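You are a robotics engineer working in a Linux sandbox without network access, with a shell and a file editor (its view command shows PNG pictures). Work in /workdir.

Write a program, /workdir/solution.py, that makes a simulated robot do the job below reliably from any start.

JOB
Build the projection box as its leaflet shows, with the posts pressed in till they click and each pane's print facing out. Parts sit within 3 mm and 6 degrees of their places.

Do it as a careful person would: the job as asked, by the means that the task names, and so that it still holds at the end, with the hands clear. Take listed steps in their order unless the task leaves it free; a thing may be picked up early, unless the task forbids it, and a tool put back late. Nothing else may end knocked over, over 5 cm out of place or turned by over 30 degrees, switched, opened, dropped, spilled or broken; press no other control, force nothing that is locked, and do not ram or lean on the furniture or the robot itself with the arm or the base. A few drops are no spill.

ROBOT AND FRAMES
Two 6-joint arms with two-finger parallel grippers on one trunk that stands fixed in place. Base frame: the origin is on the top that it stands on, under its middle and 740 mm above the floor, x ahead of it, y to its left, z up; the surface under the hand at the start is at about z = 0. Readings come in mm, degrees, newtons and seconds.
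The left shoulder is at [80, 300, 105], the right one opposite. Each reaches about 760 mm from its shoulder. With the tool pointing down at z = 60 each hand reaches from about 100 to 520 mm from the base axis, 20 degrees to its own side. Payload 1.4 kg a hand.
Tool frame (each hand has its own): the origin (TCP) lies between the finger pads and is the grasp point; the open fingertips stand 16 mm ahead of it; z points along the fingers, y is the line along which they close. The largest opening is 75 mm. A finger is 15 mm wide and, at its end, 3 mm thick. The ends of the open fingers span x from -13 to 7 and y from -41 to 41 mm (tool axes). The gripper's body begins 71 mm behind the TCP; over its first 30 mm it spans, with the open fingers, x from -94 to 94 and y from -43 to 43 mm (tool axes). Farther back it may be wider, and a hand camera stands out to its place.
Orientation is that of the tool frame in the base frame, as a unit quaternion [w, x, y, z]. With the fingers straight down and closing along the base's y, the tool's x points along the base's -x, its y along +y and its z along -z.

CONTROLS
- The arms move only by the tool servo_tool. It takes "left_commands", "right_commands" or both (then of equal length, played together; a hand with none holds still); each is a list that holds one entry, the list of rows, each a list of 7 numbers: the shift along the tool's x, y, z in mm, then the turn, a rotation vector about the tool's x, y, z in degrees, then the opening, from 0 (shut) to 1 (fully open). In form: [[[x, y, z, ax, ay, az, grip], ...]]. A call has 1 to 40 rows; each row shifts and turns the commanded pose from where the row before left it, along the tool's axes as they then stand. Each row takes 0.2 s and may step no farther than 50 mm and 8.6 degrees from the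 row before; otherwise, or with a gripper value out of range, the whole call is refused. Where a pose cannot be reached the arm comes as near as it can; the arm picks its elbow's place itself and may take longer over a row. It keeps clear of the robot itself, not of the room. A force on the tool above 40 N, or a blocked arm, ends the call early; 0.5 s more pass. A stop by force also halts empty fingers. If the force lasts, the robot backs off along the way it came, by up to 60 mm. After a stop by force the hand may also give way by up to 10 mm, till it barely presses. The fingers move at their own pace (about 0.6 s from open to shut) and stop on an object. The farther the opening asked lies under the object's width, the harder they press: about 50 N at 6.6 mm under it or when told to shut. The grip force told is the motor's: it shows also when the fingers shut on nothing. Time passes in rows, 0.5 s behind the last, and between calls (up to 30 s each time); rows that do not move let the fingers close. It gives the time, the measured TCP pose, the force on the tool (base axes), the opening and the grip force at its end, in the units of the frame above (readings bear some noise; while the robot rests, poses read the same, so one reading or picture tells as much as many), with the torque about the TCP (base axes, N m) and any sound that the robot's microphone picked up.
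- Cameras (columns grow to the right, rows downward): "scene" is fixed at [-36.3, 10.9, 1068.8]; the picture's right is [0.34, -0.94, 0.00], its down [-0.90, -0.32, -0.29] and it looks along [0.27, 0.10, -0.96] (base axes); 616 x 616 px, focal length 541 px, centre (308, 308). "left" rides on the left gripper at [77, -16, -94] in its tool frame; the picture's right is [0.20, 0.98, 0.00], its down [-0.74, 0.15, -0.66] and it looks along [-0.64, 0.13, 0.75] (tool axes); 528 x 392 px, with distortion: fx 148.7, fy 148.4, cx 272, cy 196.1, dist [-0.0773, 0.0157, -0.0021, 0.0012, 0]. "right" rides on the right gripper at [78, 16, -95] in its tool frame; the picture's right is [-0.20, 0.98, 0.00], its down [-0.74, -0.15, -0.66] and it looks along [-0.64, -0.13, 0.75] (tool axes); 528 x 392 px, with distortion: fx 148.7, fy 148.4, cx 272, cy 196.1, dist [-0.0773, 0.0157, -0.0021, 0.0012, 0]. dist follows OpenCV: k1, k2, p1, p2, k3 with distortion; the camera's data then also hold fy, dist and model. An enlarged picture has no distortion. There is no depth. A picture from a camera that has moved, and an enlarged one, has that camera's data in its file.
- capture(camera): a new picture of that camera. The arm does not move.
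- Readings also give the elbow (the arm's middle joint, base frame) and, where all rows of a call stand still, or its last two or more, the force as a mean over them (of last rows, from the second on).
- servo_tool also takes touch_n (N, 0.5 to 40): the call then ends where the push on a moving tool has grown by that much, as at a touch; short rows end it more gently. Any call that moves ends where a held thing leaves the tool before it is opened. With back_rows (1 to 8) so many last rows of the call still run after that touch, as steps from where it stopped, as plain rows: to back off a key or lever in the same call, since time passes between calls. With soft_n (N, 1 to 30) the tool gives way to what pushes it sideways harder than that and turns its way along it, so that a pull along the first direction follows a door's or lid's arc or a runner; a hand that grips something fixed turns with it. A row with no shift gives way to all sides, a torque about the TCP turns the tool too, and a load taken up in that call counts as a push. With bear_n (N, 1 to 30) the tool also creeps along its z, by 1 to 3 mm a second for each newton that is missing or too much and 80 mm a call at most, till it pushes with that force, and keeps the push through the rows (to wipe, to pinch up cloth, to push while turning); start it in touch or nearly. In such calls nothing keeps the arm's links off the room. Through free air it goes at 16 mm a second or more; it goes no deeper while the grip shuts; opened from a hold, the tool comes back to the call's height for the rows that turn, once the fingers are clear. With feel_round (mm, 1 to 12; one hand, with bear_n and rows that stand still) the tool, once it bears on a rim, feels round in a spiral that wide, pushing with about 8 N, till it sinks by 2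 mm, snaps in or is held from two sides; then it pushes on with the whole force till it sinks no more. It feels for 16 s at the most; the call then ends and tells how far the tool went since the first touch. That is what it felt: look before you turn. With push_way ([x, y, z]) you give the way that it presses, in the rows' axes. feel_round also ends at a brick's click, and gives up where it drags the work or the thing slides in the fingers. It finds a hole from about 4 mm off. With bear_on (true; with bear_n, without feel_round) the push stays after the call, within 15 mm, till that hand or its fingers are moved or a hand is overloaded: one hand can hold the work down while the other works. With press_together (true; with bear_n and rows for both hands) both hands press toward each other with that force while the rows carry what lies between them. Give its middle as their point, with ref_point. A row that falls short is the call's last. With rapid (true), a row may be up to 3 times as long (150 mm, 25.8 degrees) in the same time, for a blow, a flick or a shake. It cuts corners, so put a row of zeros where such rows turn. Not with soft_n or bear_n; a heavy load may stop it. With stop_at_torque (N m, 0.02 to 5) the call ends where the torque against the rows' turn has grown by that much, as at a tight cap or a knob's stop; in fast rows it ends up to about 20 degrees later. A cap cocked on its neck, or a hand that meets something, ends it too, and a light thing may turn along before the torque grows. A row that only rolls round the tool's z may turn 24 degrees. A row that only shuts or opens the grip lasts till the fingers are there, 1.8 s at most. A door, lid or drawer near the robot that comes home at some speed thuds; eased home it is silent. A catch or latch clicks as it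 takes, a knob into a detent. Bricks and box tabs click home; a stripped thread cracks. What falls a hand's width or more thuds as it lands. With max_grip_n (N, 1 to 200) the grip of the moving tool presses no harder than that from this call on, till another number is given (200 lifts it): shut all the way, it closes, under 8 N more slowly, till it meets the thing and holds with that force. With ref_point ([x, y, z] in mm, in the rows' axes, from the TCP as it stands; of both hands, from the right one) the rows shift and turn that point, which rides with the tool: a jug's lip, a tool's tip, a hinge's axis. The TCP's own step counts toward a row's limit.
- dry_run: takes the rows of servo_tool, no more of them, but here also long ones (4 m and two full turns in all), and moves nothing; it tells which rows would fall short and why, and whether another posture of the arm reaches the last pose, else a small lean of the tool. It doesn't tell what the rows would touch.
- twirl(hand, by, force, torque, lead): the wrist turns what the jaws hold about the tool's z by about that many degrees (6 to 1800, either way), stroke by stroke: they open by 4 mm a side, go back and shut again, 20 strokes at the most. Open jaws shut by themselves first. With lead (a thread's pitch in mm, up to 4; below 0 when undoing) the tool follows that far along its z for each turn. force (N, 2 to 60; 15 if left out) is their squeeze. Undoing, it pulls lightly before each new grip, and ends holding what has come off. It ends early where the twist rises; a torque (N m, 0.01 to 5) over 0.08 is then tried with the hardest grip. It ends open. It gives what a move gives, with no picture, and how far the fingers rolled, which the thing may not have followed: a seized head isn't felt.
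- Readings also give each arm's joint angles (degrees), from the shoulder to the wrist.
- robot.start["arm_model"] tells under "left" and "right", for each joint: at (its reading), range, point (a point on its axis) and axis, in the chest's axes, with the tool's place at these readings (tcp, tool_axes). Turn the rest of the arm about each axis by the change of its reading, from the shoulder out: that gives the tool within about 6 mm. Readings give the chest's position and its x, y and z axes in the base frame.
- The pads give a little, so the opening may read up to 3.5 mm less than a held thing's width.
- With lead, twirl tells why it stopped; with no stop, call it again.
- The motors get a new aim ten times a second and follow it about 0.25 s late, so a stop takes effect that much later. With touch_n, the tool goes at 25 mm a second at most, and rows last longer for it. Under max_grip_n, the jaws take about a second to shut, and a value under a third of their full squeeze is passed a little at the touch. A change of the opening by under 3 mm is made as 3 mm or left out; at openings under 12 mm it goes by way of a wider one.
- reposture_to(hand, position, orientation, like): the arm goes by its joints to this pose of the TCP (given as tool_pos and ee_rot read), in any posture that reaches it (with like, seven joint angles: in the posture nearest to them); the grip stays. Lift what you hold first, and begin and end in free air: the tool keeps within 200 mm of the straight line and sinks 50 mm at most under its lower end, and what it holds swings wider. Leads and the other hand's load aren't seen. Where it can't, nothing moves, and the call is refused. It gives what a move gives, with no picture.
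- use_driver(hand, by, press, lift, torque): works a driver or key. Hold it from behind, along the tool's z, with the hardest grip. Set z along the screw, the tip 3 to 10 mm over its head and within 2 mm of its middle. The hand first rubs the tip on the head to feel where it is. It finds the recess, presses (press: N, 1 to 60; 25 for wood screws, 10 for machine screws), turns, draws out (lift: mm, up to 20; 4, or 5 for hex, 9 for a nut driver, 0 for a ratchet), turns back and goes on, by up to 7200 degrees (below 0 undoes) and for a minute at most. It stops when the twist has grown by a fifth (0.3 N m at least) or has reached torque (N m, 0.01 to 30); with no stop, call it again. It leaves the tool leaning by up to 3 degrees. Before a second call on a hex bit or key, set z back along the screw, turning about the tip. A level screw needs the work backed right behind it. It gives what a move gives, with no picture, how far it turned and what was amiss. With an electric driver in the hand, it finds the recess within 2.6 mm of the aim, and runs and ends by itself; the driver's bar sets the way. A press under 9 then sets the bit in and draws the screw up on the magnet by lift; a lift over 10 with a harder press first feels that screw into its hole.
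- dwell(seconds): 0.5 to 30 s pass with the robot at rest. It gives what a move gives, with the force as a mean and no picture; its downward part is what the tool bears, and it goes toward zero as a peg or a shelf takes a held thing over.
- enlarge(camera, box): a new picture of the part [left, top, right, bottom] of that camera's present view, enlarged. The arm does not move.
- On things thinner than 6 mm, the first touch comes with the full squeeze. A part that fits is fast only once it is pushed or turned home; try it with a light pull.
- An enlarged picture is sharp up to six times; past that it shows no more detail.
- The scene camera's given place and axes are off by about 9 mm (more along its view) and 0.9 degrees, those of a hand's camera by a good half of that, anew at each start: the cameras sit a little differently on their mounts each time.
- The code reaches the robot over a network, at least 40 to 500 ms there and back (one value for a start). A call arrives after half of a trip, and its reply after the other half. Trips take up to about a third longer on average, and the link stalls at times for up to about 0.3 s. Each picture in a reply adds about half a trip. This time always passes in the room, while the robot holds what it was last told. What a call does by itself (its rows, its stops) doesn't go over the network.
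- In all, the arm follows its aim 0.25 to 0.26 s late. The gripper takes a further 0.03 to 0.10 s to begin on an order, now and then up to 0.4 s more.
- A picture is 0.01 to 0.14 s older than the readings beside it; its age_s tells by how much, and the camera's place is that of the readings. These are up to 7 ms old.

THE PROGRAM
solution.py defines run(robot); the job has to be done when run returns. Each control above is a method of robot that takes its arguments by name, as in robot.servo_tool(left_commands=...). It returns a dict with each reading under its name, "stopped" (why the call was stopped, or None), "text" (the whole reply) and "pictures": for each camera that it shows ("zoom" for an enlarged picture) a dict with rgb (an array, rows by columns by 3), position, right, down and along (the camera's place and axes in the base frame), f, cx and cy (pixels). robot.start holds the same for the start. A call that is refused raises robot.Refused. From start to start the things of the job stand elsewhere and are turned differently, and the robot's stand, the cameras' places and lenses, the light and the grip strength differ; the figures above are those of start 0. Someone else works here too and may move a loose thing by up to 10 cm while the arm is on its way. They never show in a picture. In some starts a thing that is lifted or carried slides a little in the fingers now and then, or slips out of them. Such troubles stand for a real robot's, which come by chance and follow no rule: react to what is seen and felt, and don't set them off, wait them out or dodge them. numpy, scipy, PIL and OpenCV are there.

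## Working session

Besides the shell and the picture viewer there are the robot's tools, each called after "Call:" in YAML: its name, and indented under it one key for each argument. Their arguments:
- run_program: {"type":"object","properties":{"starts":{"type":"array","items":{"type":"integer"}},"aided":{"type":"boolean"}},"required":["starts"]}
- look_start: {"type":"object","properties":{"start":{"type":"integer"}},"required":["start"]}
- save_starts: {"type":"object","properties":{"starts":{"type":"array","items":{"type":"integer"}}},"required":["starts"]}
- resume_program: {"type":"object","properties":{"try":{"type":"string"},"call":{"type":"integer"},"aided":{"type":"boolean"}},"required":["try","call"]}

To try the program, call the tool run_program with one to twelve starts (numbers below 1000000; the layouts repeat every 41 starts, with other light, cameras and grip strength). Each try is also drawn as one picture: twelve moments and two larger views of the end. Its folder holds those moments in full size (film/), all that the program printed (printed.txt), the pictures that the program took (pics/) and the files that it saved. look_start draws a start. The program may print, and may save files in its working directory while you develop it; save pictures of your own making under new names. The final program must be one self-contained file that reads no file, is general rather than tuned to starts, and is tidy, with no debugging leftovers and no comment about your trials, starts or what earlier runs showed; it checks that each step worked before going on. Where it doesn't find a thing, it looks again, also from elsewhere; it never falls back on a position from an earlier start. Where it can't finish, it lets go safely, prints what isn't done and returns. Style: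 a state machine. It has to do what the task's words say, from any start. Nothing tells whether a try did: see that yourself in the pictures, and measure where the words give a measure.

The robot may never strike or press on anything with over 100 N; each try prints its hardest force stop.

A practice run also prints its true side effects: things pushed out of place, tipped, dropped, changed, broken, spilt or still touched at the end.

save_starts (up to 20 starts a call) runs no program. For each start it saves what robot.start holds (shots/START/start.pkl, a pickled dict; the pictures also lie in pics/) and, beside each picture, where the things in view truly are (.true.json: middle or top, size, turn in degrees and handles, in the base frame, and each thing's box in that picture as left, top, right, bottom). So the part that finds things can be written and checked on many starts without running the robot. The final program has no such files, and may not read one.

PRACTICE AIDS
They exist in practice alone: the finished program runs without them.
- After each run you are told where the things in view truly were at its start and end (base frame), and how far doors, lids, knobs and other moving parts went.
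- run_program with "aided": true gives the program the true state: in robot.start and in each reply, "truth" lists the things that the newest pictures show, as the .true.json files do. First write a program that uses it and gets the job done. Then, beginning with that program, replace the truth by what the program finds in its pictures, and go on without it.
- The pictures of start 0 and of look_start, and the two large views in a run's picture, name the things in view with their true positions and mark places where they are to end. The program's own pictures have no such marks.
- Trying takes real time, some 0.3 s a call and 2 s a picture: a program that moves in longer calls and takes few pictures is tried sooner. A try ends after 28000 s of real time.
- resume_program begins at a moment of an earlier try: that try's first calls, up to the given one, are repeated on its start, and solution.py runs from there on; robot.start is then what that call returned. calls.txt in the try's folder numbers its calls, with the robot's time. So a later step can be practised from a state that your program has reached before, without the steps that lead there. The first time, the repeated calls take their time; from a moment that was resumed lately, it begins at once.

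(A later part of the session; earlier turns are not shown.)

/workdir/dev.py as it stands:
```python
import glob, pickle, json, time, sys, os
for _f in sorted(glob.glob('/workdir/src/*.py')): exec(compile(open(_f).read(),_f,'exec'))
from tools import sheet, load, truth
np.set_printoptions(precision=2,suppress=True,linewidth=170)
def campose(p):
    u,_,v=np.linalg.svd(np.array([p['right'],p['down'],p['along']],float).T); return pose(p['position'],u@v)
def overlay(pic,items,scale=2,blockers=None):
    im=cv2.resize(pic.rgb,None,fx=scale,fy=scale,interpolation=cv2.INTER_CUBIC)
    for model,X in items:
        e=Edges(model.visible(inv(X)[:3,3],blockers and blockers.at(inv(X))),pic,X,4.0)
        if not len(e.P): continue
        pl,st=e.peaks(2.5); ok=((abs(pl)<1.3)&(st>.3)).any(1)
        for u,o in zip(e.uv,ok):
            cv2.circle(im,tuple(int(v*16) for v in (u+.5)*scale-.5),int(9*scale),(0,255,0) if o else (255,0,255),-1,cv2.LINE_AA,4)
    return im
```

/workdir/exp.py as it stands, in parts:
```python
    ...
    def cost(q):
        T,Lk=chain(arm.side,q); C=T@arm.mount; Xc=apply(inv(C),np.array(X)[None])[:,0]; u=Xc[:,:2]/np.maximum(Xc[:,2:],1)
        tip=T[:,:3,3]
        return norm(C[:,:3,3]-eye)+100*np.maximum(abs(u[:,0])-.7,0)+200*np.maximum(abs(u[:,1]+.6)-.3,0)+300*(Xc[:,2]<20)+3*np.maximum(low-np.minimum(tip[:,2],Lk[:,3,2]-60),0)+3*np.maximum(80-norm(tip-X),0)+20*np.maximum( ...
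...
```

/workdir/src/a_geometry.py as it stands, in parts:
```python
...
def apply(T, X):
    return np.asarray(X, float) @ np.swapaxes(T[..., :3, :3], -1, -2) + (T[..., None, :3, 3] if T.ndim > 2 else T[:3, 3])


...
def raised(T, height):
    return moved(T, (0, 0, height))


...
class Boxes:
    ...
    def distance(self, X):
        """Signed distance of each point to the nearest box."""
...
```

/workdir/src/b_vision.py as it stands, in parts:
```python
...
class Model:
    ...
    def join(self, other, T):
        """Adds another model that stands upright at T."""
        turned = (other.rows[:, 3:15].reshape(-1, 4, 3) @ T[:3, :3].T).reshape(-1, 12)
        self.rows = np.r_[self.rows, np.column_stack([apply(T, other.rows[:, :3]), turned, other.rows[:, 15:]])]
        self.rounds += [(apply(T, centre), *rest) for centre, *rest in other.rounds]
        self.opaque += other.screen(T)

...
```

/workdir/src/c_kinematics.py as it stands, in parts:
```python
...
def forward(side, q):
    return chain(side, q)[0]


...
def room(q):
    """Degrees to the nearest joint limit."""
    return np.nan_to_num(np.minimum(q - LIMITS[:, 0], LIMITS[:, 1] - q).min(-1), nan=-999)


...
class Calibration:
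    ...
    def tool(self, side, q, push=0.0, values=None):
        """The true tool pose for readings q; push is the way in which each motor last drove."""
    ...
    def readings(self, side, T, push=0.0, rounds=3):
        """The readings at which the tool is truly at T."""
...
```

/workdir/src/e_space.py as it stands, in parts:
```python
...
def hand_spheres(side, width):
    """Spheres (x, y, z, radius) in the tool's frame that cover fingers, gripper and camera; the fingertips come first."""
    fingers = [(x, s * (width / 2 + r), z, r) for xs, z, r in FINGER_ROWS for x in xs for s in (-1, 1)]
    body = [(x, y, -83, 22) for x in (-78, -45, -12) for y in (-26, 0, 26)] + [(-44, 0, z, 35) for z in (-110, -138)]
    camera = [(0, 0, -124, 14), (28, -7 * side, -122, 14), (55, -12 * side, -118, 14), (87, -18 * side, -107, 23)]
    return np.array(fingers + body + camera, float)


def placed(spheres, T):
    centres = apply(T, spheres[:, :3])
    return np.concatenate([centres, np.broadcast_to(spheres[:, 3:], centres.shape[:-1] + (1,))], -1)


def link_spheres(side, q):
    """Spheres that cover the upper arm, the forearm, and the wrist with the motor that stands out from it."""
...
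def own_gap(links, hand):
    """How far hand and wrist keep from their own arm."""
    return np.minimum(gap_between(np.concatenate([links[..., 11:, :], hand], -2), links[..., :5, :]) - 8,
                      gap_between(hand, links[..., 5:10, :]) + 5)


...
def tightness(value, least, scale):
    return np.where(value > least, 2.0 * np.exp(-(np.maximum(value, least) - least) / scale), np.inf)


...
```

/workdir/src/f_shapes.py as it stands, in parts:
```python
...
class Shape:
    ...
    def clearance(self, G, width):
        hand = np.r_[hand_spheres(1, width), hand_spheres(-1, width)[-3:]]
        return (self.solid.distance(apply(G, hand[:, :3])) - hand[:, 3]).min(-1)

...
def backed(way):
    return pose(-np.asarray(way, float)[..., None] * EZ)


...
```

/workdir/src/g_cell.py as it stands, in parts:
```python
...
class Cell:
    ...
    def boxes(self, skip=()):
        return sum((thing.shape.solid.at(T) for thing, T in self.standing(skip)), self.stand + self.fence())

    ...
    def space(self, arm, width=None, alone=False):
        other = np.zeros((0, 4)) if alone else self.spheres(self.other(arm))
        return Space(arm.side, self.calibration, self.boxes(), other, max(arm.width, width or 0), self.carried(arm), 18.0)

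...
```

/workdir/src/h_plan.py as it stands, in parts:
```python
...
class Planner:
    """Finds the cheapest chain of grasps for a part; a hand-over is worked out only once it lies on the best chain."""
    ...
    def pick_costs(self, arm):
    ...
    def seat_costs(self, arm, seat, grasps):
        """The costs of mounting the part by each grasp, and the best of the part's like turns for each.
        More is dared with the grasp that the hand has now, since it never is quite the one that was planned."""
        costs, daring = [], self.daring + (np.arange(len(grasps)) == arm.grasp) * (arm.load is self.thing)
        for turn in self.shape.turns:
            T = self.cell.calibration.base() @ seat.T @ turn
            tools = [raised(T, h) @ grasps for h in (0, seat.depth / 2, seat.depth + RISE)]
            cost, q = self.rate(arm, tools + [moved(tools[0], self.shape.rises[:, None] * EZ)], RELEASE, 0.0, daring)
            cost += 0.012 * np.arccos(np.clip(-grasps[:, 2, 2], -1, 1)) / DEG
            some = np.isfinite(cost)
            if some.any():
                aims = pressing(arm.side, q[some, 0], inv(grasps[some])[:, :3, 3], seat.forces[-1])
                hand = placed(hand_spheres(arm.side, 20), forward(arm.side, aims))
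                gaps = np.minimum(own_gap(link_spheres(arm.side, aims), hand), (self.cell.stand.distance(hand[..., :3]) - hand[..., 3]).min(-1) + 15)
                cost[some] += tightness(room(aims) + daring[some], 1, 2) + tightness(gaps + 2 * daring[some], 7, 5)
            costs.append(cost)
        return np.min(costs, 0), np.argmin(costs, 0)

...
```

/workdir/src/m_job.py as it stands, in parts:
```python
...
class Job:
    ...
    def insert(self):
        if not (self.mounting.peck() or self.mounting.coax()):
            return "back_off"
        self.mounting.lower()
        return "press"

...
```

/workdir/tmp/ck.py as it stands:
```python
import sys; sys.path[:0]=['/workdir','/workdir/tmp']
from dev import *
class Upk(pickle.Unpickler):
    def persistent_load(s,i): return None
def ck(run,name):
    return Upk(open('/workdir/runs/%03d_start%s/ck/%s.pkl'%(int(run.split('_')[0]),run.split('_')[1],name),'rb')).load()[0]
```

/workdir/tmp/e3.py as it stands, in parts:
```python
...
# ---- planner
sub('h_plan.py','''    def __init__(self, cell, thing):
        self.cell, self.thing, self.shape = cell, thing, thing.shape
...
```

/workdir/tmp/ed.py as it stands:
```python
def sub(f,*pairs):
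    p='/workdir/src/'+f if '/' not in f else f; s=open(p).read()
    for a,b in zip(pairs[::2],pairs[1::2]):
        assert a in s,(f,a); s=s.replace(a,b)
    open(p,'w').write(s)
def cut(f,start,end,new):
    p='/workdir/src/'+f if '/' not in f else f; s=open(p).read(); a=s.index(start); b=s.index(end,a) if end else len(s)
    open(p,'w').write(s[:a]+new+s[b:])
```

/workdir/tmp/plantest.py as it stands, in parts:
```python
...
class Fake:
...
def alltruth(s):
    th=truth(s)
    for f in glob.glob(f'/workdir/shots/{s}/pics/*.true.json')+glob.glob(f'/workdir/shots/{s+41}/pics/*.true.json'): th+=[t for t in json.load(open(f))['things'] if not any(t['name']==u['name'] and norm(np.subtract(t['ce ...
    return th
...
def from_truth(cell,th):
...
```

```bash
cd /workdir/tmp; cat > x1.py <<'EOF'
from plantest import *
for s in (1,0,8,34,24):
    job=Job(Fake(s)); c=job.cell; from_truth(c,alltruth(s))
    if s!=24: c.things[2].seat=job.steps[0][0].T
    t=c.things[3-(s==24)]; seat=job.steps[1-(s==24)][0]
    for d in (0,1):
        P=Planner(c,t,d)
        pc=[P.pick_costs(a) for a in c.arms]; sc=[P.seat_costs(a,seat,t.shape.grasps)[0] for a in c.arms]
        print(s,d,t.T[:3,3].round(),[(int(np.isfinite(x).sum()),float(x.min().round(1))) for x in pc+sc])
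    a=c.arms[0]; sh=t.shape; T=t.T
    tools=np.stack([raised(T,h)@sh.grasps for h in (0,45)]+[T@sh.grasps@backed((sh.ways+10)*f) for f in (.5,1)],1); q=a.readings(tools)
    r=room(q).min(1); links=link_spheres(1,np.nan_to_num(q,nan=90)); hand=placed(hand_spheres(1,45),forward(1,np.nan_to_num(q,nan=90)))
    og=own_gap(links,hand).min(1); cl=P.space(a,44,floor=4).clearance(q).min(1)
    for k in np.argsort(-np.minimum(r-5,cl-1.5))[:3]: print('   ',k,'room %.0f own %.0f clear %.0f'%(r[k],og[k],cl[k]),q[k,0].round(),'pitch %.0f'%(np.arccos(-sh.grasps[k][2,2])/DEG))
EOF
python x1.py
```

```text
1 0 [191. 373.  26.] [(25, 0.1), (0, inf), (0, inf), (0, inf)]
1 1 [191. 373.  26.] [(29, 0.1), (0, inf), (0, inf), (12, 1.9)]
    36 room 17 own 24 clear 23 [-28. -30. 143.  59. 103.  57.] pitch 15
    59 room 17 own 20 clear 20 [-35. -17. 136.  60.  90.  21.] pitch 0
    68 room 16 own 23 clear 22 [-31. -29. 142.  60.  76. -64.] pitch 15
0 0 [326. 329.  26.] [(38, 0.0), (0, inf), (0, inf), (24, 1.2)]
0 1 [326. 329.  26.] [(41, 0.0), (0, inf), (12, 2.0), (36, 0.8)]
    69 room 34 own 67 clear 27 [ -6.  -4. 125.  43.  92.   9.] pitch 15
    68 room 33 own 62 clear 27 [ -7.  -3. 124.  44.  85. -21.] pitch 15
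    70 room 31 own 92 clear 27 [ -6.  -3. 124.  47.  99.  38.] pitch 15
8 0 [194. 511.  26.] [(39, 0.0), (0, inf), (0, inf), (24, 1.1)]
8 1 [194. 511.  26.] [(40, 0.0), (0, inf), (12, 2.0), (36, 0.8)]
    69 room 33 own 42 clear 27 [-58.  -8. 128.  44.  89.  -4.] pitch 15
    70 room 32 own 78 clear 27 [-57.  -7. 128.  45.  97.  26.] pitch 15
    68 room 31 own 61 clear 27 [-58.  -7. 127.  46.  82. -33.] pitch 15
34 0 [408. 354.  26.] [(34, 0.0), (0, inf), (0, inf), (12, 1.5)]
34 1 [408. 354.  26.] [(38, 0.0), (0, inf), (12, 2.0), (24, 1.1)]
    70 room 33 own 94 clear 27 [ -9.  14. 105.  45.  90.  -1.] pitch 15
    71 room 31 own 92 clear 27 [ -8.  15. 104.  47.  97.  29.] pitch 15
    69 room 31 own 92 clear 27 [ -9.  15. 104.  47.  82. -30.] pitch 15
24 0 [198. 261.   8.] [(0, inf), (0, inf), (13, 0.2), (13, 0.4)]
24 1 [198. 261.   8.] [(3, 2.2), (0, inf), (14, 0.2), (13, 0.3)]
    61 room 7 own 2 clear 2 [-18. -21. 142.  68.  78.  52.] pitch 15
    56 room 4 own 3 clear 3 [ 61. -11. 143.  69. 112. -44.] pitch 30
    63 room 4 own 8 clear 8 [-27.  -8. 140.  70.  70.  40.] pitch 30
```

```bash
cd /workdir/tmp; cat > e1.py <<'EOF'
from ed import *
sub('h_plan.py','''                cost[some] += tightness(room(aims) + daring[some], 1, 2) + tightness(gaps + 2 * daring[some], 7, 5)
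''','''                cramped = tightness(room(aims) + daring[some], 1, 2) + tightness(gaps + 2 * daring[some], 7, 5)
                cost[some] += cramped if seat.clicks else np.minimum(cramped, 4) / 2
''')
EOF
python e1.py; OMP_NUM_THREADS=1 python plantest.py 0 1 8 9 34 | sed -E 's/ po:/ /g; s/\([0-9]+s\)//g'
```

```text
 0 bl:L1 bo:L4 R1 L0 L1 LRL6 gr:L2 bl:R1 to:L2
 1 bl:L1 bo:L4! RLR7 L1 L1 LRL6 bl:L2 gr:RLR8 to:L1
 8 bl:L1 bo:L4 R1 L0 L1 LRL6 gr:RLR7 bl:R1 to:L1
 9 bl:L1 bo:R2 RLRL12 R2 R0 R1 bl:RLR7 gr:RLRL10 to:RLR8
34 bl:L1 bo:L4 R1 L1 L1 R2 bl:R1 gr:RLR7 to:L4
```

```bash
cd /workdir; cat > tmp/stat.py <<'EOF'
import sys,re,glob,collections
for d in sorted(sum((glob.glob('/workdir/runs/%03d_start*'%int(r)) for r in sys.argv[1:]),[]),key=lambda d:(d.split('_')[0],int(d.split('start')[1]))):
    out=[]; cur=None; srch=0
    for l in open(d+'/log.txt'):
        w=l.split()
        if len(w)<3: continue
        if w[2]=='STATE':
            if w[3]=='choose':
                if cur: out.append(cur)
                else: srch=w[0]
                cur=dict(n='',h=0,m=0,a=0,i=0,t=0,c=w[0])
            if cur:
                cur['h']+=w[3]=='pass_on'; cur['m']+=w[3]=='back_off'; cur['t']+=w[3]=='recover'
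        elif cur:
            if w[2]=='plan': cur['n']=w[3][:2]
            cur['a']+=w[2]=='align' and w[3]=='False'; cur['i']+=w[2]=='inspect' and w[3]=='False'
    print(d.split('/')[-1][1:].replace('start',''),'s%s'%srch,' '.join(c['n']+''.join('%s%d'%(k.upper(),c[k]) for k in 'hmait' if c[k]) for c in out+[cur or dict(n='',h=0,m=0,a=0,i=0,t=0)]))
EOF
python tmp/stat.py 39 40
```

```text
39_5 s90 bl boT1 boT1 boT1 bo
39_8 s0 
39_11 s109 bl bo po po po poM5T1 blH2 grH2I1 to 
39_13 s94 bl bo po po po po blH2A1 gr to 
40_1 s126 bl boA1 poA1 poH2 po poH2 grH2 blA3 to 
40_3 s111 bl bo po po poH2 po grH2 bl to 
40_4 s106 bl boT1 boT1 boT1 boT1 bo
40_7 s73 bl boH1 po po po poH2 grH2 blH2 to 
40_9 s412 bl boH1A1T4
40_12 s97 bl boT1 boT1 boT1 boT1 bo
40_14 s68 bl boA1 poM1 po po poM3T1 grH2A3 blH2 toA2 
40_18 s74 bl bo po poA1 po poH2 bl grA1 toH2 
```

Call:
run_program:
  starts: [4,9,12,14,17,22,24,30,31,33]
  aided: true

```text
start 4: the program ran to its end; ended at 381 s after 163 calls; force stops 0; side effects: none; picture: runs/041_start4/film.png
truly, at the start (base frame, mm): projection base middle [203.0, 38.0, 15.0], turned 147.0 degrees; orange step block middle [181.0, 324.0, 35.0], turned -29.0 degrees; orange round boss middle [230.0, 161.0, 14.0], turned -93.0 degrees; blue pane middle [308.0, -259.0, 57.0], turned -89.0 degrees; green pane middle [393.0, -258.0, 57.0], turned -89.0 degrees; yellow pane middle [305.0, 495.0, 19.0], turned 114.0 degrees; grooved post middle [218.0, -181.0, 70.0], turned -89.0 degrees; grooved post middle [219.0, -241.0, 70.0], turned -89.0 degrees; grooved post middle [221.0, -301.0, 70.0], turned -89.0 degrees; grooved post middle [222.0, -361.0, 70.0], turned -89.0 degrees; parts board middle [335.0, -269.0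, 14.0], turned -89.0 degrees; parts board middle [330.0, 375.0, 13.0], turned -85.0 degrees; projection box leaflet middle [624.0, 72.0, 133.0], turned -88.0 degrees
truly, at the end (base frame, mm): projection base middle [203.0, 38.0, 15.0], turned 147.0 degrees; orange step block middle [204.0, 39.0, 45.0], turned 147.0 degrees; orange round boss middle [230.0, 161.0, 14.0], turned -93.0 degrees; blue pane middle [308.0, -259.0, 57.0], turned -89.0 degrees; green pane middle [393.0, -258.0, 57.0], turned -89.0 degrees; yellow pane middle [305.0, 495.0, 19.0], turned 114.0 degrees; grooved post middle [218.0, -181.0, 70.0], turned -89.0 degrees; grooved post middle [219.0, -241.0, 70.0], turned -89.0 degrees; grooved post middle [221.0, -301.0, 70.0], turned -89.0 degrees; grooved post middle [222.0, -361.0, 70.0], turned -89.0 degrees; parts board middle [335.0, -269.0, 14.0], turned -89.0 degrees; projection box leaflet middle [624.0, 72.0, 133.0], turned -88.0 degrees; parts board middle [330.0, 375.0, 13.0], turned -85.0 degrees
158 Setback in the state 'choose': no way to bring the boss to its place
160 Setback in the state 'choose': no way to bring the boss to its place
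161 Setback in the state 'choose': no way to bring the boss to its place
162 Setback in the state 'choose': no way to bring the boss to its place
163 Setback in the state 'choose': no way to bring the boss to its place

start 9: the program ran to its end; ended at 694 s after 287 calls; force stops 0; side effects: none; picture: runs/041_start9/film.png
truly, at the start (base frame, mm): projection base middle [253.0, -210.0, 15.0], turned -159.0 degrees; orange step block middle [159.0, -9.0, 35.0], turned 115.0 degrees; orange round boss middle [137.0, 165.0, 20.0], turned -93.0 degrees; blue pane middle [238.0, -531.0, 57.0], turned -86.0 degrees; green pane middle [323.0, -525.0, 57.0], turned -86.0 degrees; yellow pane middle [375.0, 145.0, 27.0], turned 78.0 degrees; grooved post middle [144.0, -457.0, 70.0], turned -86.0 degrees; grooved post middle [148.0, -517.0, 70.0], turned -86.0 degrees; grooved post middle [152.0, -577.0, 70.0], turned -86.0 degrees; grooved post middle [157.0, -637.0, 70.0], turned -86.0 degrees; projection box leaflet middle [576.0, -190.0, 133.0], turned -90.0 degrees; parts board middle [306.0, 125.0, 13.0], turned -90.0 degrees; parts board middle [265.0, -539.0, 14.0], turned -86.0 degrees; red drape middle [517.0, 610.0, 21.0], its own corners [[533.0, 645.0, 1.0], [431.0, 710.0, 1.0], [521.0, 528.0, 2.0], [614.0, 539.0, 1.0]], 24% lying open
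truly, at the end (base frame, mm): projection base middle [253.0, -210.0, 15.0], turned -159.0 degrees; orange step block middle [253.0, -210.0, 45.0], turned -159.0 degrees; orange round boss middle [267.0, -204.0, 42.0], turned 166.0 degrees; blue pane middle [238.0, -531.0, 57.0], turned -86.0 degrees; green pane middle [323.0, -525.0, 57.0], turned -86.0 degrees; yellow pane middle [375.0, 145.0, 27.0], turned 78.0 degrees; grooved post middle [144.0, -457.0, 70.0], turned -86.0 degrees; grooved post middle [148.0, -517.0, 70.0], turned -86.0 degrees; grooved post middle [152.0, -577.0, 70.0], turned -86.0 degrees; grooved post middle [169.0, -172.0, 68.0], turned 21.0 degrees; parts board middle [306.0, 125.0, 13.0], turned -90.0 degrees; projection box leaflet middle [576.0, -190.0, 133.0], turned -90.0 degrees; parts board middle [265.0, -539.0, 14.0], turned -86.0 degrees
281 Setback in the state 'choose': no way to bring the post to its place
284 Setback in the state 'choose': no way to bring the post to its place
285 Setback in the state 'choose': no way to bring the post to its place
286 Setback in the state 'choose': no way to bring the post to its place
287 Setback in the state 'choose': no way to bring the post to its place

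start 12: the program ran to its end; ended at 335 s after 127 calls; force stops 0; side effects: none; picture: runs/041_start12/film.png
truly, at the start (base frame, mm): projection base middle [294.0, 92.0, 15.0], turned 163.0 degrees; orange step block middle [282.0, 492.0, 35.0], turned -165.0 degrees; orange round boss middle [122.0, 461.0, 14.0], turned 133.0 degrees; blue pane middle [298.0, -264.0, 57.0], turned -90.0 degrees; green pane middle [383.0, -263.0, 57.0], turned -90.0 degrees; yellow pane middle [426.0, 419.0, 27.0], turned -179.0 degrees; grooved post middle [209.0, -184.0, 70.0], turned -90.0 degrees; grooved post middle [209.0, -244.0, 70.0], turned -90.0 degrees; grooved post middle [209.0, -304.0, 70.0], turned -90.0 degrees; grooved post middle [209.0, -364.0, 70.0], turned -90.0 degrees; parts board middle [324.0, -274.0, 14.0], turned -90.0 degrees; parts board middle [356.0, 375.0, 13.0], turned -90.0 degrees; projection box leaflet middle [626.0, 60.0, 133.0], turned -90.0 degrees
truly, at the end (base frame, mm): projection base middle [294.0, 92.0, 15.0], turned 163.0 degrees; orange step block middle [293.0, 93.0, 45.0], turned 163.0 degrees; orange round boss middle [122.0, 461.0, 14.0], turned 133.0 degrees; blue pane middle [298.0, -264.0, 57.0], turned -90.0 degrees; green pane middle [383.0, -263.0, 57.0], turned -90.0 degrees; yellow pane middle [426.0, 419.0, 27.0], turned -179.0 degrees; grooved post middle [209.0, -304.0, 70.0], turned -90.0 degrees; grooved post middle [209.0, -364.0, 70.0], turned -90.0 degrees; parts board middle [324.0, -274.0, 14.0], turned -90.0 degrees; parts board middle [356.0, 375.0, 13.0], turned -90.0 degrees; projection box leaflet middle [626.0, 60.0, 133.0], turned -90.0 degrees
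122 Setback in the state 'choose': no way to bring the boss to its place
124 Setback in the state 'choose': no way to bring the boss to its place
125 Setback in the state 'choose': no way to bring the boss to its place
126 Setback in the state 'choose': no way to bring the boss to its place
127 Setback in the state 'choose': no way to bring the boss to its place

start 14: the program ran to its end; ended at 1902 s after 821 calls; force stops 0; side effects: none; picture: runs/041_start14/film.png
truly, at the start (base frame, mm): projection base middle [260.0, 194.0, 15.0], turned 86.0 degrees; orange step block middle [181.0, 580.0, 35.0], turned 48.0 degrees; orange round boss middle [336.0, 317.0, 20.0], turned -172.0 degrees; blue pane middle [285.0, -125.0, 57.0], turned -96.0 degrees; green pane middle [369.0, -133.0, 57.0], turned -96.0 degrees; yellow pane middle [387.0, 601.0, 21.0], turned -149.0 degrees; grooved post middle [205.0, -36.0, 70.0], turned -96.0 degrees; grooved post middle [199.0, -96.0, 70.0], turned -96.0 degrees; grooved post middle [193.0, -156.0, 70.0], turned -96.0 degrees; grooved post middle [187.0, -215.0, 70.0], turned -96.0 degrees; parts board middle [310.0, -137.0, 14.0], turned -96.0 degrees; parts board middle [340.0, 500.0, 13.0], turned -88.0 degrees; projection box leaflet middle [614.0, 81.0, 133.0], turned -89.0 degrees
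truly, at the end (base frame, mm): projection base middle [260.0, 194.0, 15.0], turned 86.0 degrees; orange step block middle [260.0, 193.0, 45.0], turned 87.0 degrees; orange round boss middle [260.0, 178.0, 42.0], turned -63.0 degrees; blue pane middle [450.0, 20.0, 7.0], turned 7.0 degrees; green pane middle [264.0, 258.0, 67.0], turned 176.0 degrees; yellow pane middle [387.0, 601.0, 21.0], turned -149.0 degrees; grooved post middle [190.0, 133.0, 68.0], turned -94.0 degrees; grooved post middle [329.0, 254.0, 68.0], turned -4.0 degrees; grooved post middle [200.0, 263.0, 68.0], turned -94.0 degrees; grooved post middle [320.0, 124.0, 68.0], turned -4.0 degrees; parts board middle [310.0, -137.0, 14.0], turned -96.0 degrees; parts board middle [340.0, 500.0, 13.0], turned -88.0 degrees; projection box leaflet middle [615.0, 81.0, 133.0], turned -88.0 degrees
539 Setback in the state 'align': the green pane cannot be lined up
670 Setback in the state 'align': the green pane cannot be lined up
811 Setback in the state 'pass_on': stopped in row 29 (right hand): the held thing left the tool; the commanded pose is now the measured one
818 Setback in the state 'choose': no way to bring the blue pane to its place
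819 Setback in the state 'choose': no way to bring the blue pane to its place
820 Setback in the state 'choose': no way to bring the blue pane to its place
821 Setback in the state 'choose': no way to bring the blue pane to its place

start 17: the program ran to its end; ended at 1979 s after 894 calls; force stops 0; side effects: none; picture: runs/041_start17/film.png
truly, at the start (base frame, mm): projection base middle [264.0, -170.0, 15.0], turned -152.0 degrees; orange step block middle [159.0, 55.0, 35.0], turned 10.0 degrees; orange round boss middle [155.0, 190.0, 28.0], turned -175.0 degrees; blue pane middle [248.0, -526.0, 57.0], turned -90.0 degrees; green pane middle [333.0, -526.0, 57.0], turned -90.0 degrees; yellow pane middle [355.0, 183.0, 27.0], turned -149.0 degrees; grooved post middle [159.0, -446.0, 70.0], turned -90.0 degrees; grooved post middle [159.0, -506.0, 70.0], turned -90.0 degrees; grooved post middle [159.0, -566.0, 70.0], turned -90.0 degrees; grooved post middle [159.0, -626.0, 70.0], turned -90.0 degrees; projection box leaflet middle [571.0, -207.0, 133.0], turned -93.0 degrees; parts board middle [297.0, 165.0, 13.0], turned -88.0 degrees; parts board middle [274.0, -536.0, 14.0], turned -90.0 degrees; red drape middle [517.0, 610.0, 21.0], its own corners [[533.0, 645.0, 1.0], [431.0, 710.0, 1.0], [521.0, 528.0, 2.0], [614.0, 539.0, 1.0]], 24% lying open
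truly, at the end (base frame, mm): projection base middle [263.0, -170.0, 15.0], turned -152.0 degrees; orange step block middle [263.0, -170.0, 45.0], turned -152.0 degrees; orange round boss middle [277.0, -163.0, 42.0], turned 83.0 degrees; blue pane middle [232.0, -112.0, 67.0], turned -152.0 degrees; green pane middle [206.0, -201.0, 67.0], turned -62.0 degrees; yellow pane middle [263.0, -171.0, 129.0], turned -152.0 degrees; grooved post middle [290.0, -82.0, 68.0], turned 27.0 degrees; grooved post middle [176.0, -143.0, 68.0], turned 28.0 degrees; grooved post middle [351.0, -197.0, 68.0], turned -62.0 degrees; grooved post middle [237.0, -258.0, 68.0], turned -152.0 degrees; projection box leaflet middle [571.0, -207.0, 133.0], turned -93.0 degrees; parts board middle [274.0, -536.0, 14.0], turned -90.0 degrees; parts board middle [297.0, 165.0, 13.0], turned -88.0 degrees; red drape middle [517.0, 610.0, 21.0], its own corners [[533.0, 645.0, 1.0], [431.0, 710.0, 1.0], [521.0, 528.0, 2.0], [614.0, 539.0, 1.0]], 24% lying open
420 Setback in the state 'align': the post cannot be lined up
459 Setback in the state 'locate': the post is not where it was
634 Setback in the state 'present': no place to look from
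639 Setback in the state 'present': no place to look from
644 Setback in the state 'present': no place to look from
890 The projection box is built.

start 22: the program ran to its end; ended at 1887 s after 749 calls; force stops 0; side effects: none; picture: runs/041_start22/film.png
truly, at the start (base frame, mm): projection base middle [312.0, -33.0, 15.0], turned -62.0 degrees; orange step block middle [197.0, 161.0, 35.0], turned -46.0 degrees; orange round boss middle [275.0, 205.0, 28.0], turned -163.0 degrees; blue pane middle [310.0, -380.0, 57.0], turned -99.0 degrees; green pane middle [393.0, -393.0, 57.0], turned -99.0 degrees; yellow pane middle [477.0, 324.0, 24.0], turned -167.0 degrees; grooved post middle [235.0, -286.0, 70.0], turned -99.0 degrees; grooved post middle [226.0, -345.0, 70.0], turned -99.0 degrees; grooved post middle [216.0, -405.0, 70.0], turned -99.0 degrees; grooved post middle [206.0, -464.0, 70.0], turned -99.0 degrees; parts board middle [356.0, 275.0, 13.0], turned -90.0 degrees; parts board middle [334.0, -394.0, 14.0], turned -99.0 degrees; projection box leaflet middle [626.0, -40.0, 133.0], turned -90.0 degrees
truly, at the end (base frame, mm): projection base middle [312.0, -33.0, 15.0], turned -62.0 degrees; orange step block middle [313.0, -33.0, 45.0], turned -62.0 degrees; orange round boss middle [305.0, -18.0, 42.0], turned -43.0 degrees; blue pane middle [255.0, -64.0, 67.0], turned -62.0 degrees; green pane middle [343.0, -90.0, 67.0], turned 28.0 degrees; yellow pane middle [312.0, -33.0, 129.0], turned -62.0 degrees; grooved post middle [339.0, 55.0, 68.0], turned 27.0 degrees; grooved post middle [225.0, -6.0, 68.0], turned -62.0 degrees; grooved post middle [285.0, -121.0, 68.0], turned -62.0 degrees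; grooved post middle [400.0, -60.0, 68.0], turned -62.0 degrees; parts board middle [334.0, -394.0, 14.0], turned -99.0 degrees; parts board middle [356.0, 275.0, 13.0], turned -90.0 degrees
181 Setback in the state 'pick': the boss is not where it was
518 Setback in the state 'pass_on': a pose is out of reach
745 The projection box is built.

start 24: the program ran to its end; ended at 1585 s after 549 calls; force stops 0; side effects: none; picture: runs/041_start24/film.png
truly, at the start (base frame, mm): projection base middle [252.0, 45.0, 15.0], turned -40.0 degrees; orange step block middle [198.0, 261.0, 35.0], turned 161.0 degrees; orange round boss middle [429.0, 279.0, 28.0], turned -106.0 degrees; blue pane middle [308.0, -258.0, 57.0], turned -86.0 degrees; green pane middle [393.0, -253.0, 57.0], turned -86.0 degrees; yellow pane middle [336.0, 443.0, 25.0], turned 141.0 degrees; grooved post middle [214.0, -184.0, 70.0], turned -86.0 degrees; grooved post middle [218.0, -244.0, 70.0], turned -86.0 degrees; grooved post middle [222.0, -304.0, 70.0], turned -86.0 degrees; grooved post middle [226.0, -364.0, 70.0], turned -86.0 degrees; parts board middle [335.0, -266.0, 14.0], turned -86.0 degrees; parts board middle [289.0, 386.0, 13.0], turned -91.0 degrees; projection box leaflet middle [631.0, 54.0, 133.0], turned -91.0 degrees
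truly, at the end (base frame, mm): projection base middle [252.0, 45.0, 15.0], turned -40.0 degrees; orange step block middle [252.0, 46.0, 45.0], turned -41.0 degrees; orange round boss middle [241.0, 56.0, 42.0], turned 154.0 degrees; blue pane middle [209.0, -4.0, 67.0], turned -40.0 degrees; green pane middle [301.0, 3.0, 67.0], turned 50.0 degrees; yellow pane middle [252.0, 46.0, 129.0], turned -40.0 degrees; grooved post middle [244.0, 137.0, 68.0], turned -40.0 degrees; grooved post middle [160.0, 38.0, 68.0], turned 50.0 degrees; grooved post middle [259.0, -46.0, 68.0], turned 50.0 degrees; grooved post middle [343.0, 53.0, 68.0], turned -41.0 degrees; parts board middle [335.0, -265.0, 14.0], turned -87.0 degrees; parts board middle [289.0, 386.0, 13.0], turned -91.0 degrees
545 The projection box is built.

start 30: the program ran to its end; ended at 2981 s after 1084 calls; force stops 0; side effects: none; picture: runs/041_start30/film.png
truly, at the start (base frame, mm): projection base middle [336.0, -230.0, 15.0], turned 78.0 degrees; orange step block middle [142.0, 82.0, 35.0], turned -172.0 degrees; orange round boss middle [392.0, 0.0, 28.0], turned 38.0 degrees; blue pane middle [240.0, -539.0, 57.0], turned -92.0 degrees; green pane middle [325.0, -542.0, 57.0], turned -92.0 degrees; yellow pane middle [385.0, 192.0, 24.0], turned -30.0 degrees; grooved post middle [155.0, -456.0, 70.0], turned -92.0 degrees; grooved post middle [153.0, -516.0, 70.0], turned -92.0 degrees; grooved post middle [150.0, -575.0, 70.0], turned -92.0 degrees; grooved post middle [148.0, -635.0, 70.0], turned -92.0 degrees; projection box leaflet middle [576.0, -190.0, 133.0], turned -90.0 degrees; parts board middle [306.0, 125.0, 13.0], turned -90.0 degrees;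 parts board middle [266.0, -550.0, 14.0], turned -92.0 degrees; red drape middle [517.0, 610.0, 21.0], its own corners [[533.0, 645.0, 1.0], [431.0, 710.0, 1.0], [521.0, 528.0, 2.0], [614.0, 539.0, 1.0]], 24% lying open
truly, at the end (base frame, mm): projection base middle [336.0, -230.0, 15.0], turned 78.0 degrees; orange step block middle [335.0, -230.0, 45.0], turned 77.0 degrees; orange round boss middle [331.0, -246.0, 42.0], turned 141.0 degrees; blue pane middle [399.0, -243.0, 67.0], turned 78.0 degrees; green pane middle [349.0, -167.0, 67.0], turned 168.0 degrees; yellow pane middle [385.0, 192.0, 24.0], turned -30.0 degrees; grooved post middle [386.0, -307.0, 68.0], turned -12.0 degrees; grooved post middle [413.0, -180.0, 68.0], turned -10.0 degrees; grooved post middle [285.0, -153.0, 68.0], turned -12.0 degrees; grooved post middle [259.0, -280.0, 68.0], turned 78.0 degrees; projection box leaflet middle [576.0, -190.0, 133.0], turned -90.0 degrees; parts board middle [306.0, 125.0, 13.0], turned -90.0 degrees; parts board middle [266.0, -550.0, 14.0], turned -92.0 degrees
568 Setback in the state 'back_off': the green pane does not go in
716 Setback in the state 'back_off': the green pane does not go in
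854 Setback in the state 'back_off': the green pane does not go in
976 Setback in the state 'back_off': the green pane does not go in
1084 Setback in the state 'release': the green pane does not sit in its place

start 31: the program ran to its end; ended at 795 s after 304 calls; force stops 0; side effects: views post1 is still touched; picture: runs/041_start31/film.png
truly, at the start (base frame, mm): projection base middle [242.0, -144.0, 15.0], turned 161.0 degrees; orange step block middle [295.0, 91.0, 35.0], turned 44.0 degrees; orange round boss middle [195.0, 93.0, 28.0], turned 121.0 degrees; blue pane middle [293.0, -459.0, 57.0], turned -77.0 degrees; green pane middle [376.0, -440.0, 57.0], turned -77.0 degrees; yellow pane middle [447.0, 214.0, 26.0], turned 166.0 degrees; grooved post middle [189.0, -400.0, 70.0], turned -77.0 degrees; grooved post middle [202.0, -458.0, 70.0], turned -77.0 degrees; grooved post middle [215.0, -517.0, 70.0], turned -77.0 degrees; grooved post middle [228.0, -575.0, 70.0], turned -77.0 degrees; parts board middle [341.0, 193.0, 13.0], turned -84.0 degrees; parts board middle [321.0, -463.0, 14.0], turned -77.0 degrees; red drape middle [567.0, 660.0, 21.0], its own corners [[583.0, 695.0, 1.0], [481.0, 760.0, 1.0], [571.0, 578.0, 2.0], [664.0, 589.0, 1.0]], 24% lying open
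truly, at the end (base frame, mm): projection base middle [242.0, -144.0, 15.0], turned 161.0 degrees; orange step block middle [241.0, -144.0, 45.0], turned 160.0 degrees; orange round boss middle [256.0, -150.0, 42.0], turned -66.0 degrees; blue pane middle [293.0, -459.0, 57.0], turned -77.0 degrees; green pane middle [376.0, -440.0, 57.0], turned -77.0 degrees; yellow pane middle [447.0, 214.0, 26.0], turned 166.0 degrees; grooved post middle [189.0, -400.0, 70.0], turned -77.0 degrees; grooved post middle [163.0, -181.0, 127.0], turned 161.0 degrees; grooved post middle [215.0, -517.0, 70.0], turned -77.0 degrees; grooved post middle [228.0, -575.0, 70.0], turned -77.0 degrees; parts board middle [321.0, -463.0, 14.0], turned -77.0 degrees; projection box leaflet middle [631.0, -120.0, 133.0], turned -91.0 degrees; parts board middle [341.0, 193.0, 13.0], turned -84.0 degrees
253 Setback in the state 'present': no place to look from
259 Setback in the state 'present': no place to look from
264 Setback in the state 'present': no place to look from
269 Setback in the state 'present': no place to look from
304 Setback in the state 'present': no place to look from

start 33: the program ran to its end; ended at 745 s after 330 calls; force stops 0; side effects: views post3 is still touched; picture: runs/041_start33/film.png
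truly, at the start (base frame, mm): projection base middle [277.0, -179.0, 15.0], turned 107.0 degrees; orange step block middle [208.0, 69.0, 35.0], turned -180.0 degrees; orange round boss middle [226.0, 300.0, 28.0], turned 103.0 degrees; blue pane middle [296.0, -489.0, 57.0], turned -89.0 degrees; green pane middle [381.0, -488.0, 57.0], turned -89.0 degrees; yellow pane middle [492.0, 213.0, 22.0], turned -167.0 degrees; grooved post middle [207.0, -410.0, 70.0], turned -89.0 degrees; grooved post middle [208.0, -470.0, 70.0], turned -89.0 degrees; grooved post middle [208.0, -530.0, 70.0], turned -89.0 degrees; grooved post middle [209.0, -590.0, 70.0], turned -89.0 degrees; parts board middle [356.0, 175.0, 13.0], turned -90.0 degrees; parts board middle [323.0, -499.0, 14.0], turned -89.0 degrees; red drape middle [567.0, 660.0, 21.0], its own corners [[583.0, 695.0, 1.0], [481.0, 760.0, 1.0], [571.0, 578.0, 2.0], [664.0, 589.0, 1.0]], 24% lying open
truly, at the end (base frame, mm): projection base middle [277.0, -179.0, 15.0], turned 107.0 degrees; orange step block middle [277.0, -179.0, 45.0], turned 107.0 degrees; orange round boss middle [281.0, -194.0, 42.0], turned 92.0 degrees; blue pane middle [296.0, -489.0, 57.0], turned -89.0 degrees; green pane middle [381.0, -488.0, 57.0], turned -89.0 degrees; yellow pane middle [492.0, 213.0, 22.0], turned -168.0 degrees; grooved post middle [207.0, -410.0, 70.0], turned -89.0 degrees; grooved post middle [208.0, -470.0, 70.0], turned -89.0 degrees; grooved post middle [208.0, -530.0, 70.0], turned -89.0 degrees; grooved post middle [244.0, -246.0, 122.0], turned -160.0 degrees; parts board middle [323.0, -499.0, 14.0], turned -89.0 degrees; projection box leaflet middle [626.0, -140.0, 133.0], turned -90.0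 degrees
317 Setback in the state 'present': a pose was not reached
321 Setback in the state 'recover': a pose was not reached
324 Setback in the state 'recover': a pose was not reached
327 Setback in the state 'recover': a pose was not reached
330 Setback in the state 'recover': a pose was not reached
```

```bash
cd /workdir; python tmp/stat.py 41; cat > tmp/x1.py <<'EOF'
import sys; sys.path.insert(0,'/workdir/tmp')
from ck import *
for run,n in (('41_4','158_choose'),('41_12','122_choose')):
    j=ck(run,n); c=j.cell; t=c.things[3]; seat=j.steps[1][0]
    print(run,t.T.round(2)[:3].tolist(),'low',apply(t.T,t.shape.corners)[:,2].min())
    for d in (0,1):
        P=Planner(c,t,d)
        pc=[P.pick_costs(a) for a in c.arms]; sc=[P.seat_costs(a,seat,t.shape.grasps)[0] for a in c.arms]
        print(d,[(int(np.isfinite(x).sum()),float(x.min().round(1))) for x in pc+sc])
    a=c.arms[0]; sh=t.shape; T=t.T
    tools=np.stack([raised(T,h)@sh.grasps for h in (0,45)]+[T@sh.grasps@backed((sh.ways+10)*f) for f in (.5,1)],1); q=a.readings(tools)
    r=room(q).min(1); qq=np.nan_to_num(q,nan=90); links=link_spheres(1,qq); hand=placed(hand_spheres(1,44),c.calibration.tool(1,qq))
    og=own_gap(links,hand).min(1); low=hand[...,2]-hand[...,3]; bx=(P.boxes.distance(hand[...,:3])-hand[...,3]).min((1,2)); bl=(P.boxes.distance(links[...,3:,:3])-links[...,3:,3]).min((1,2))
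    for k in np.argsort(tools[:,0,2,2])[:8]: print('   ',k,'room %.0f own %.0f box %.0f/%.0f tips %.1f body %.0f'%(r[k],og[k],bx[k],bl[k],low[k,:,:TIPS].min(),low[k,:,TIPS:].min()),q[k,0].round())
EOF
python tmp/x1.py
```

```text
41_4 s110 bl boT1 boT1 boT1 boT1 bo
41_9 s94 bl boA1 poA1 poT1 poT1 poT1 poT1 po
41_12 s82 bl boT1 boT1 boT1 boT1 bo
41_14 s70 bl boH1 po po po po grH2A16T2 blH1T1 blT1 blT1 blT1 bl
41_17 s110 blA1 bo poH2 poA2T1 poT1 po po grH3T3 blH2 toA2 
41_22 s126 bl boT1 boH2 po po poA1 po blH4M1T1 gr toH2 
41_24 s89 bl bo po po po poH2 bl gr toH2 
41_30 s84 bl bo po po po po bl grH5M20I2T4
41_31 s93 bl bo poH5T4
41_33 s126 bl bo poH5T4
41_4 [[-0.01, 0.04, 1.0, 222.08], [0.0, 1.0, -0.04, 161.48], [-1.0, 0.0, -0.01, 16.21]] low 3.8637885051431358
0 [(0, inf), (0, inf), (36, 0.7), (72, 0.8)]
1 [(0, inf), (0, inf), (48, 0.4), (72, 0.5)]
    138 room -20 own 48 box -9/96 tips 7.6 body 41 [  47.  -13.  140.   52.   90. -137.]
    132 room 27 own 83 box -9/117 tips 7.6 body 40 [ 34.   2. 126.  50.  90.  30.]
    162 room -10 own 31 box -8/82 tips 6.0 body 29 [  57.  -22.  149.   42.  102. -128.]
    156 room 35 own 69 box -8/106 tips 6.3 body 40 [ 40. -11. 137.  40.  99.  35.]
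    108 room 15 own 79 box -9/119 tips 5.9 body 29 [ 30.  15. 116.  61.  83.  25.]
    114 room -31 own 62 box -8/109 tips 6.2 body 40 [  39.   -2.  129.   63.   81. -147.]
    336 room 27 own 53 box -10/87 tips 8.5 body 40 [ 55. -26. 148.  36. 113.  47.]
    342 room 11 own 15 box -12/20 tips 6.2 body 14 [  79.  -26.  158.   38.  119. -107.]
41_12 [[-0.0, 0.68, -0.73, 110.28], [-0.0, -0.73, -0.68, 461.72], [-1.0, 0.0, 0.0, 16.19]] low 3.9944263668555067
0 [(0, inf), (0, inf), (36, 0.8), (24, 1.8)]
1 [(1, 1.6), (0, inf), (48, 0.5), (36, 1.2)]
    138 room 25 own -7 box 17/137 tips 7.7 body 41 [-67. -12. 138.  51.  93. -27.]
    132 room -20 own -15 box 7/77 tips 7.7 body 41 [-83. -31. 149.  59.  93. 137.]
    108 room -4 own -33 box -4/44 tips 6.1 body 29 [-100.  -43.  157.   54.   81.  121.]
    114 room 28 own -21 box 13/81 tips 6.3 body 40 [-74. -28. 147.  45.  85. -33.]
    162 room 17 own 9 box 17/103 tips 6.1 body 29 [-63.   3. 129.  59.  98. -22.]
    156 room -33 own 0 box 10/121 tips 6.3 body 40 [-72. -16. 140.  66. 101. 149.]
    6 room 19 own -21 box -25/31 tips 1.5 body 33 [-88. -43. 156.  42.  72. -44.]
    0 room 5 own -36 box -19/33 tips 1.0 body 9 [-126.  -43.  165.   52.   63.   95.]
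```

```bash
cd /workdir; wc -l src/*.py; ls; cat tmp/cfg.json; df -h . | tail -1
```

```text
   184 src/a_geometry.py
   311 src/b_vision.py
   170 src/c_kinematics.py
   213 src/d_arm.py
   140 src/e_space.py
   237 src/f_shapes.py
   264 src/g_cell.py
   143 src/h_find.py
   153 src/h_plan.py
   137 src/i_hands.py
   192 src/j_mount.py
   229 src/m_job.py
  2373 total
__pycache__
dev.py
devrun.py
dims.py
exp.py
old
pics
pm.py
runs
shots
solution.py
src
src_bak_035
start0
tmp
tools.py
{"dump":1,"setbacks":5}
/dev/vda        252G   22G   60G  28% /
```

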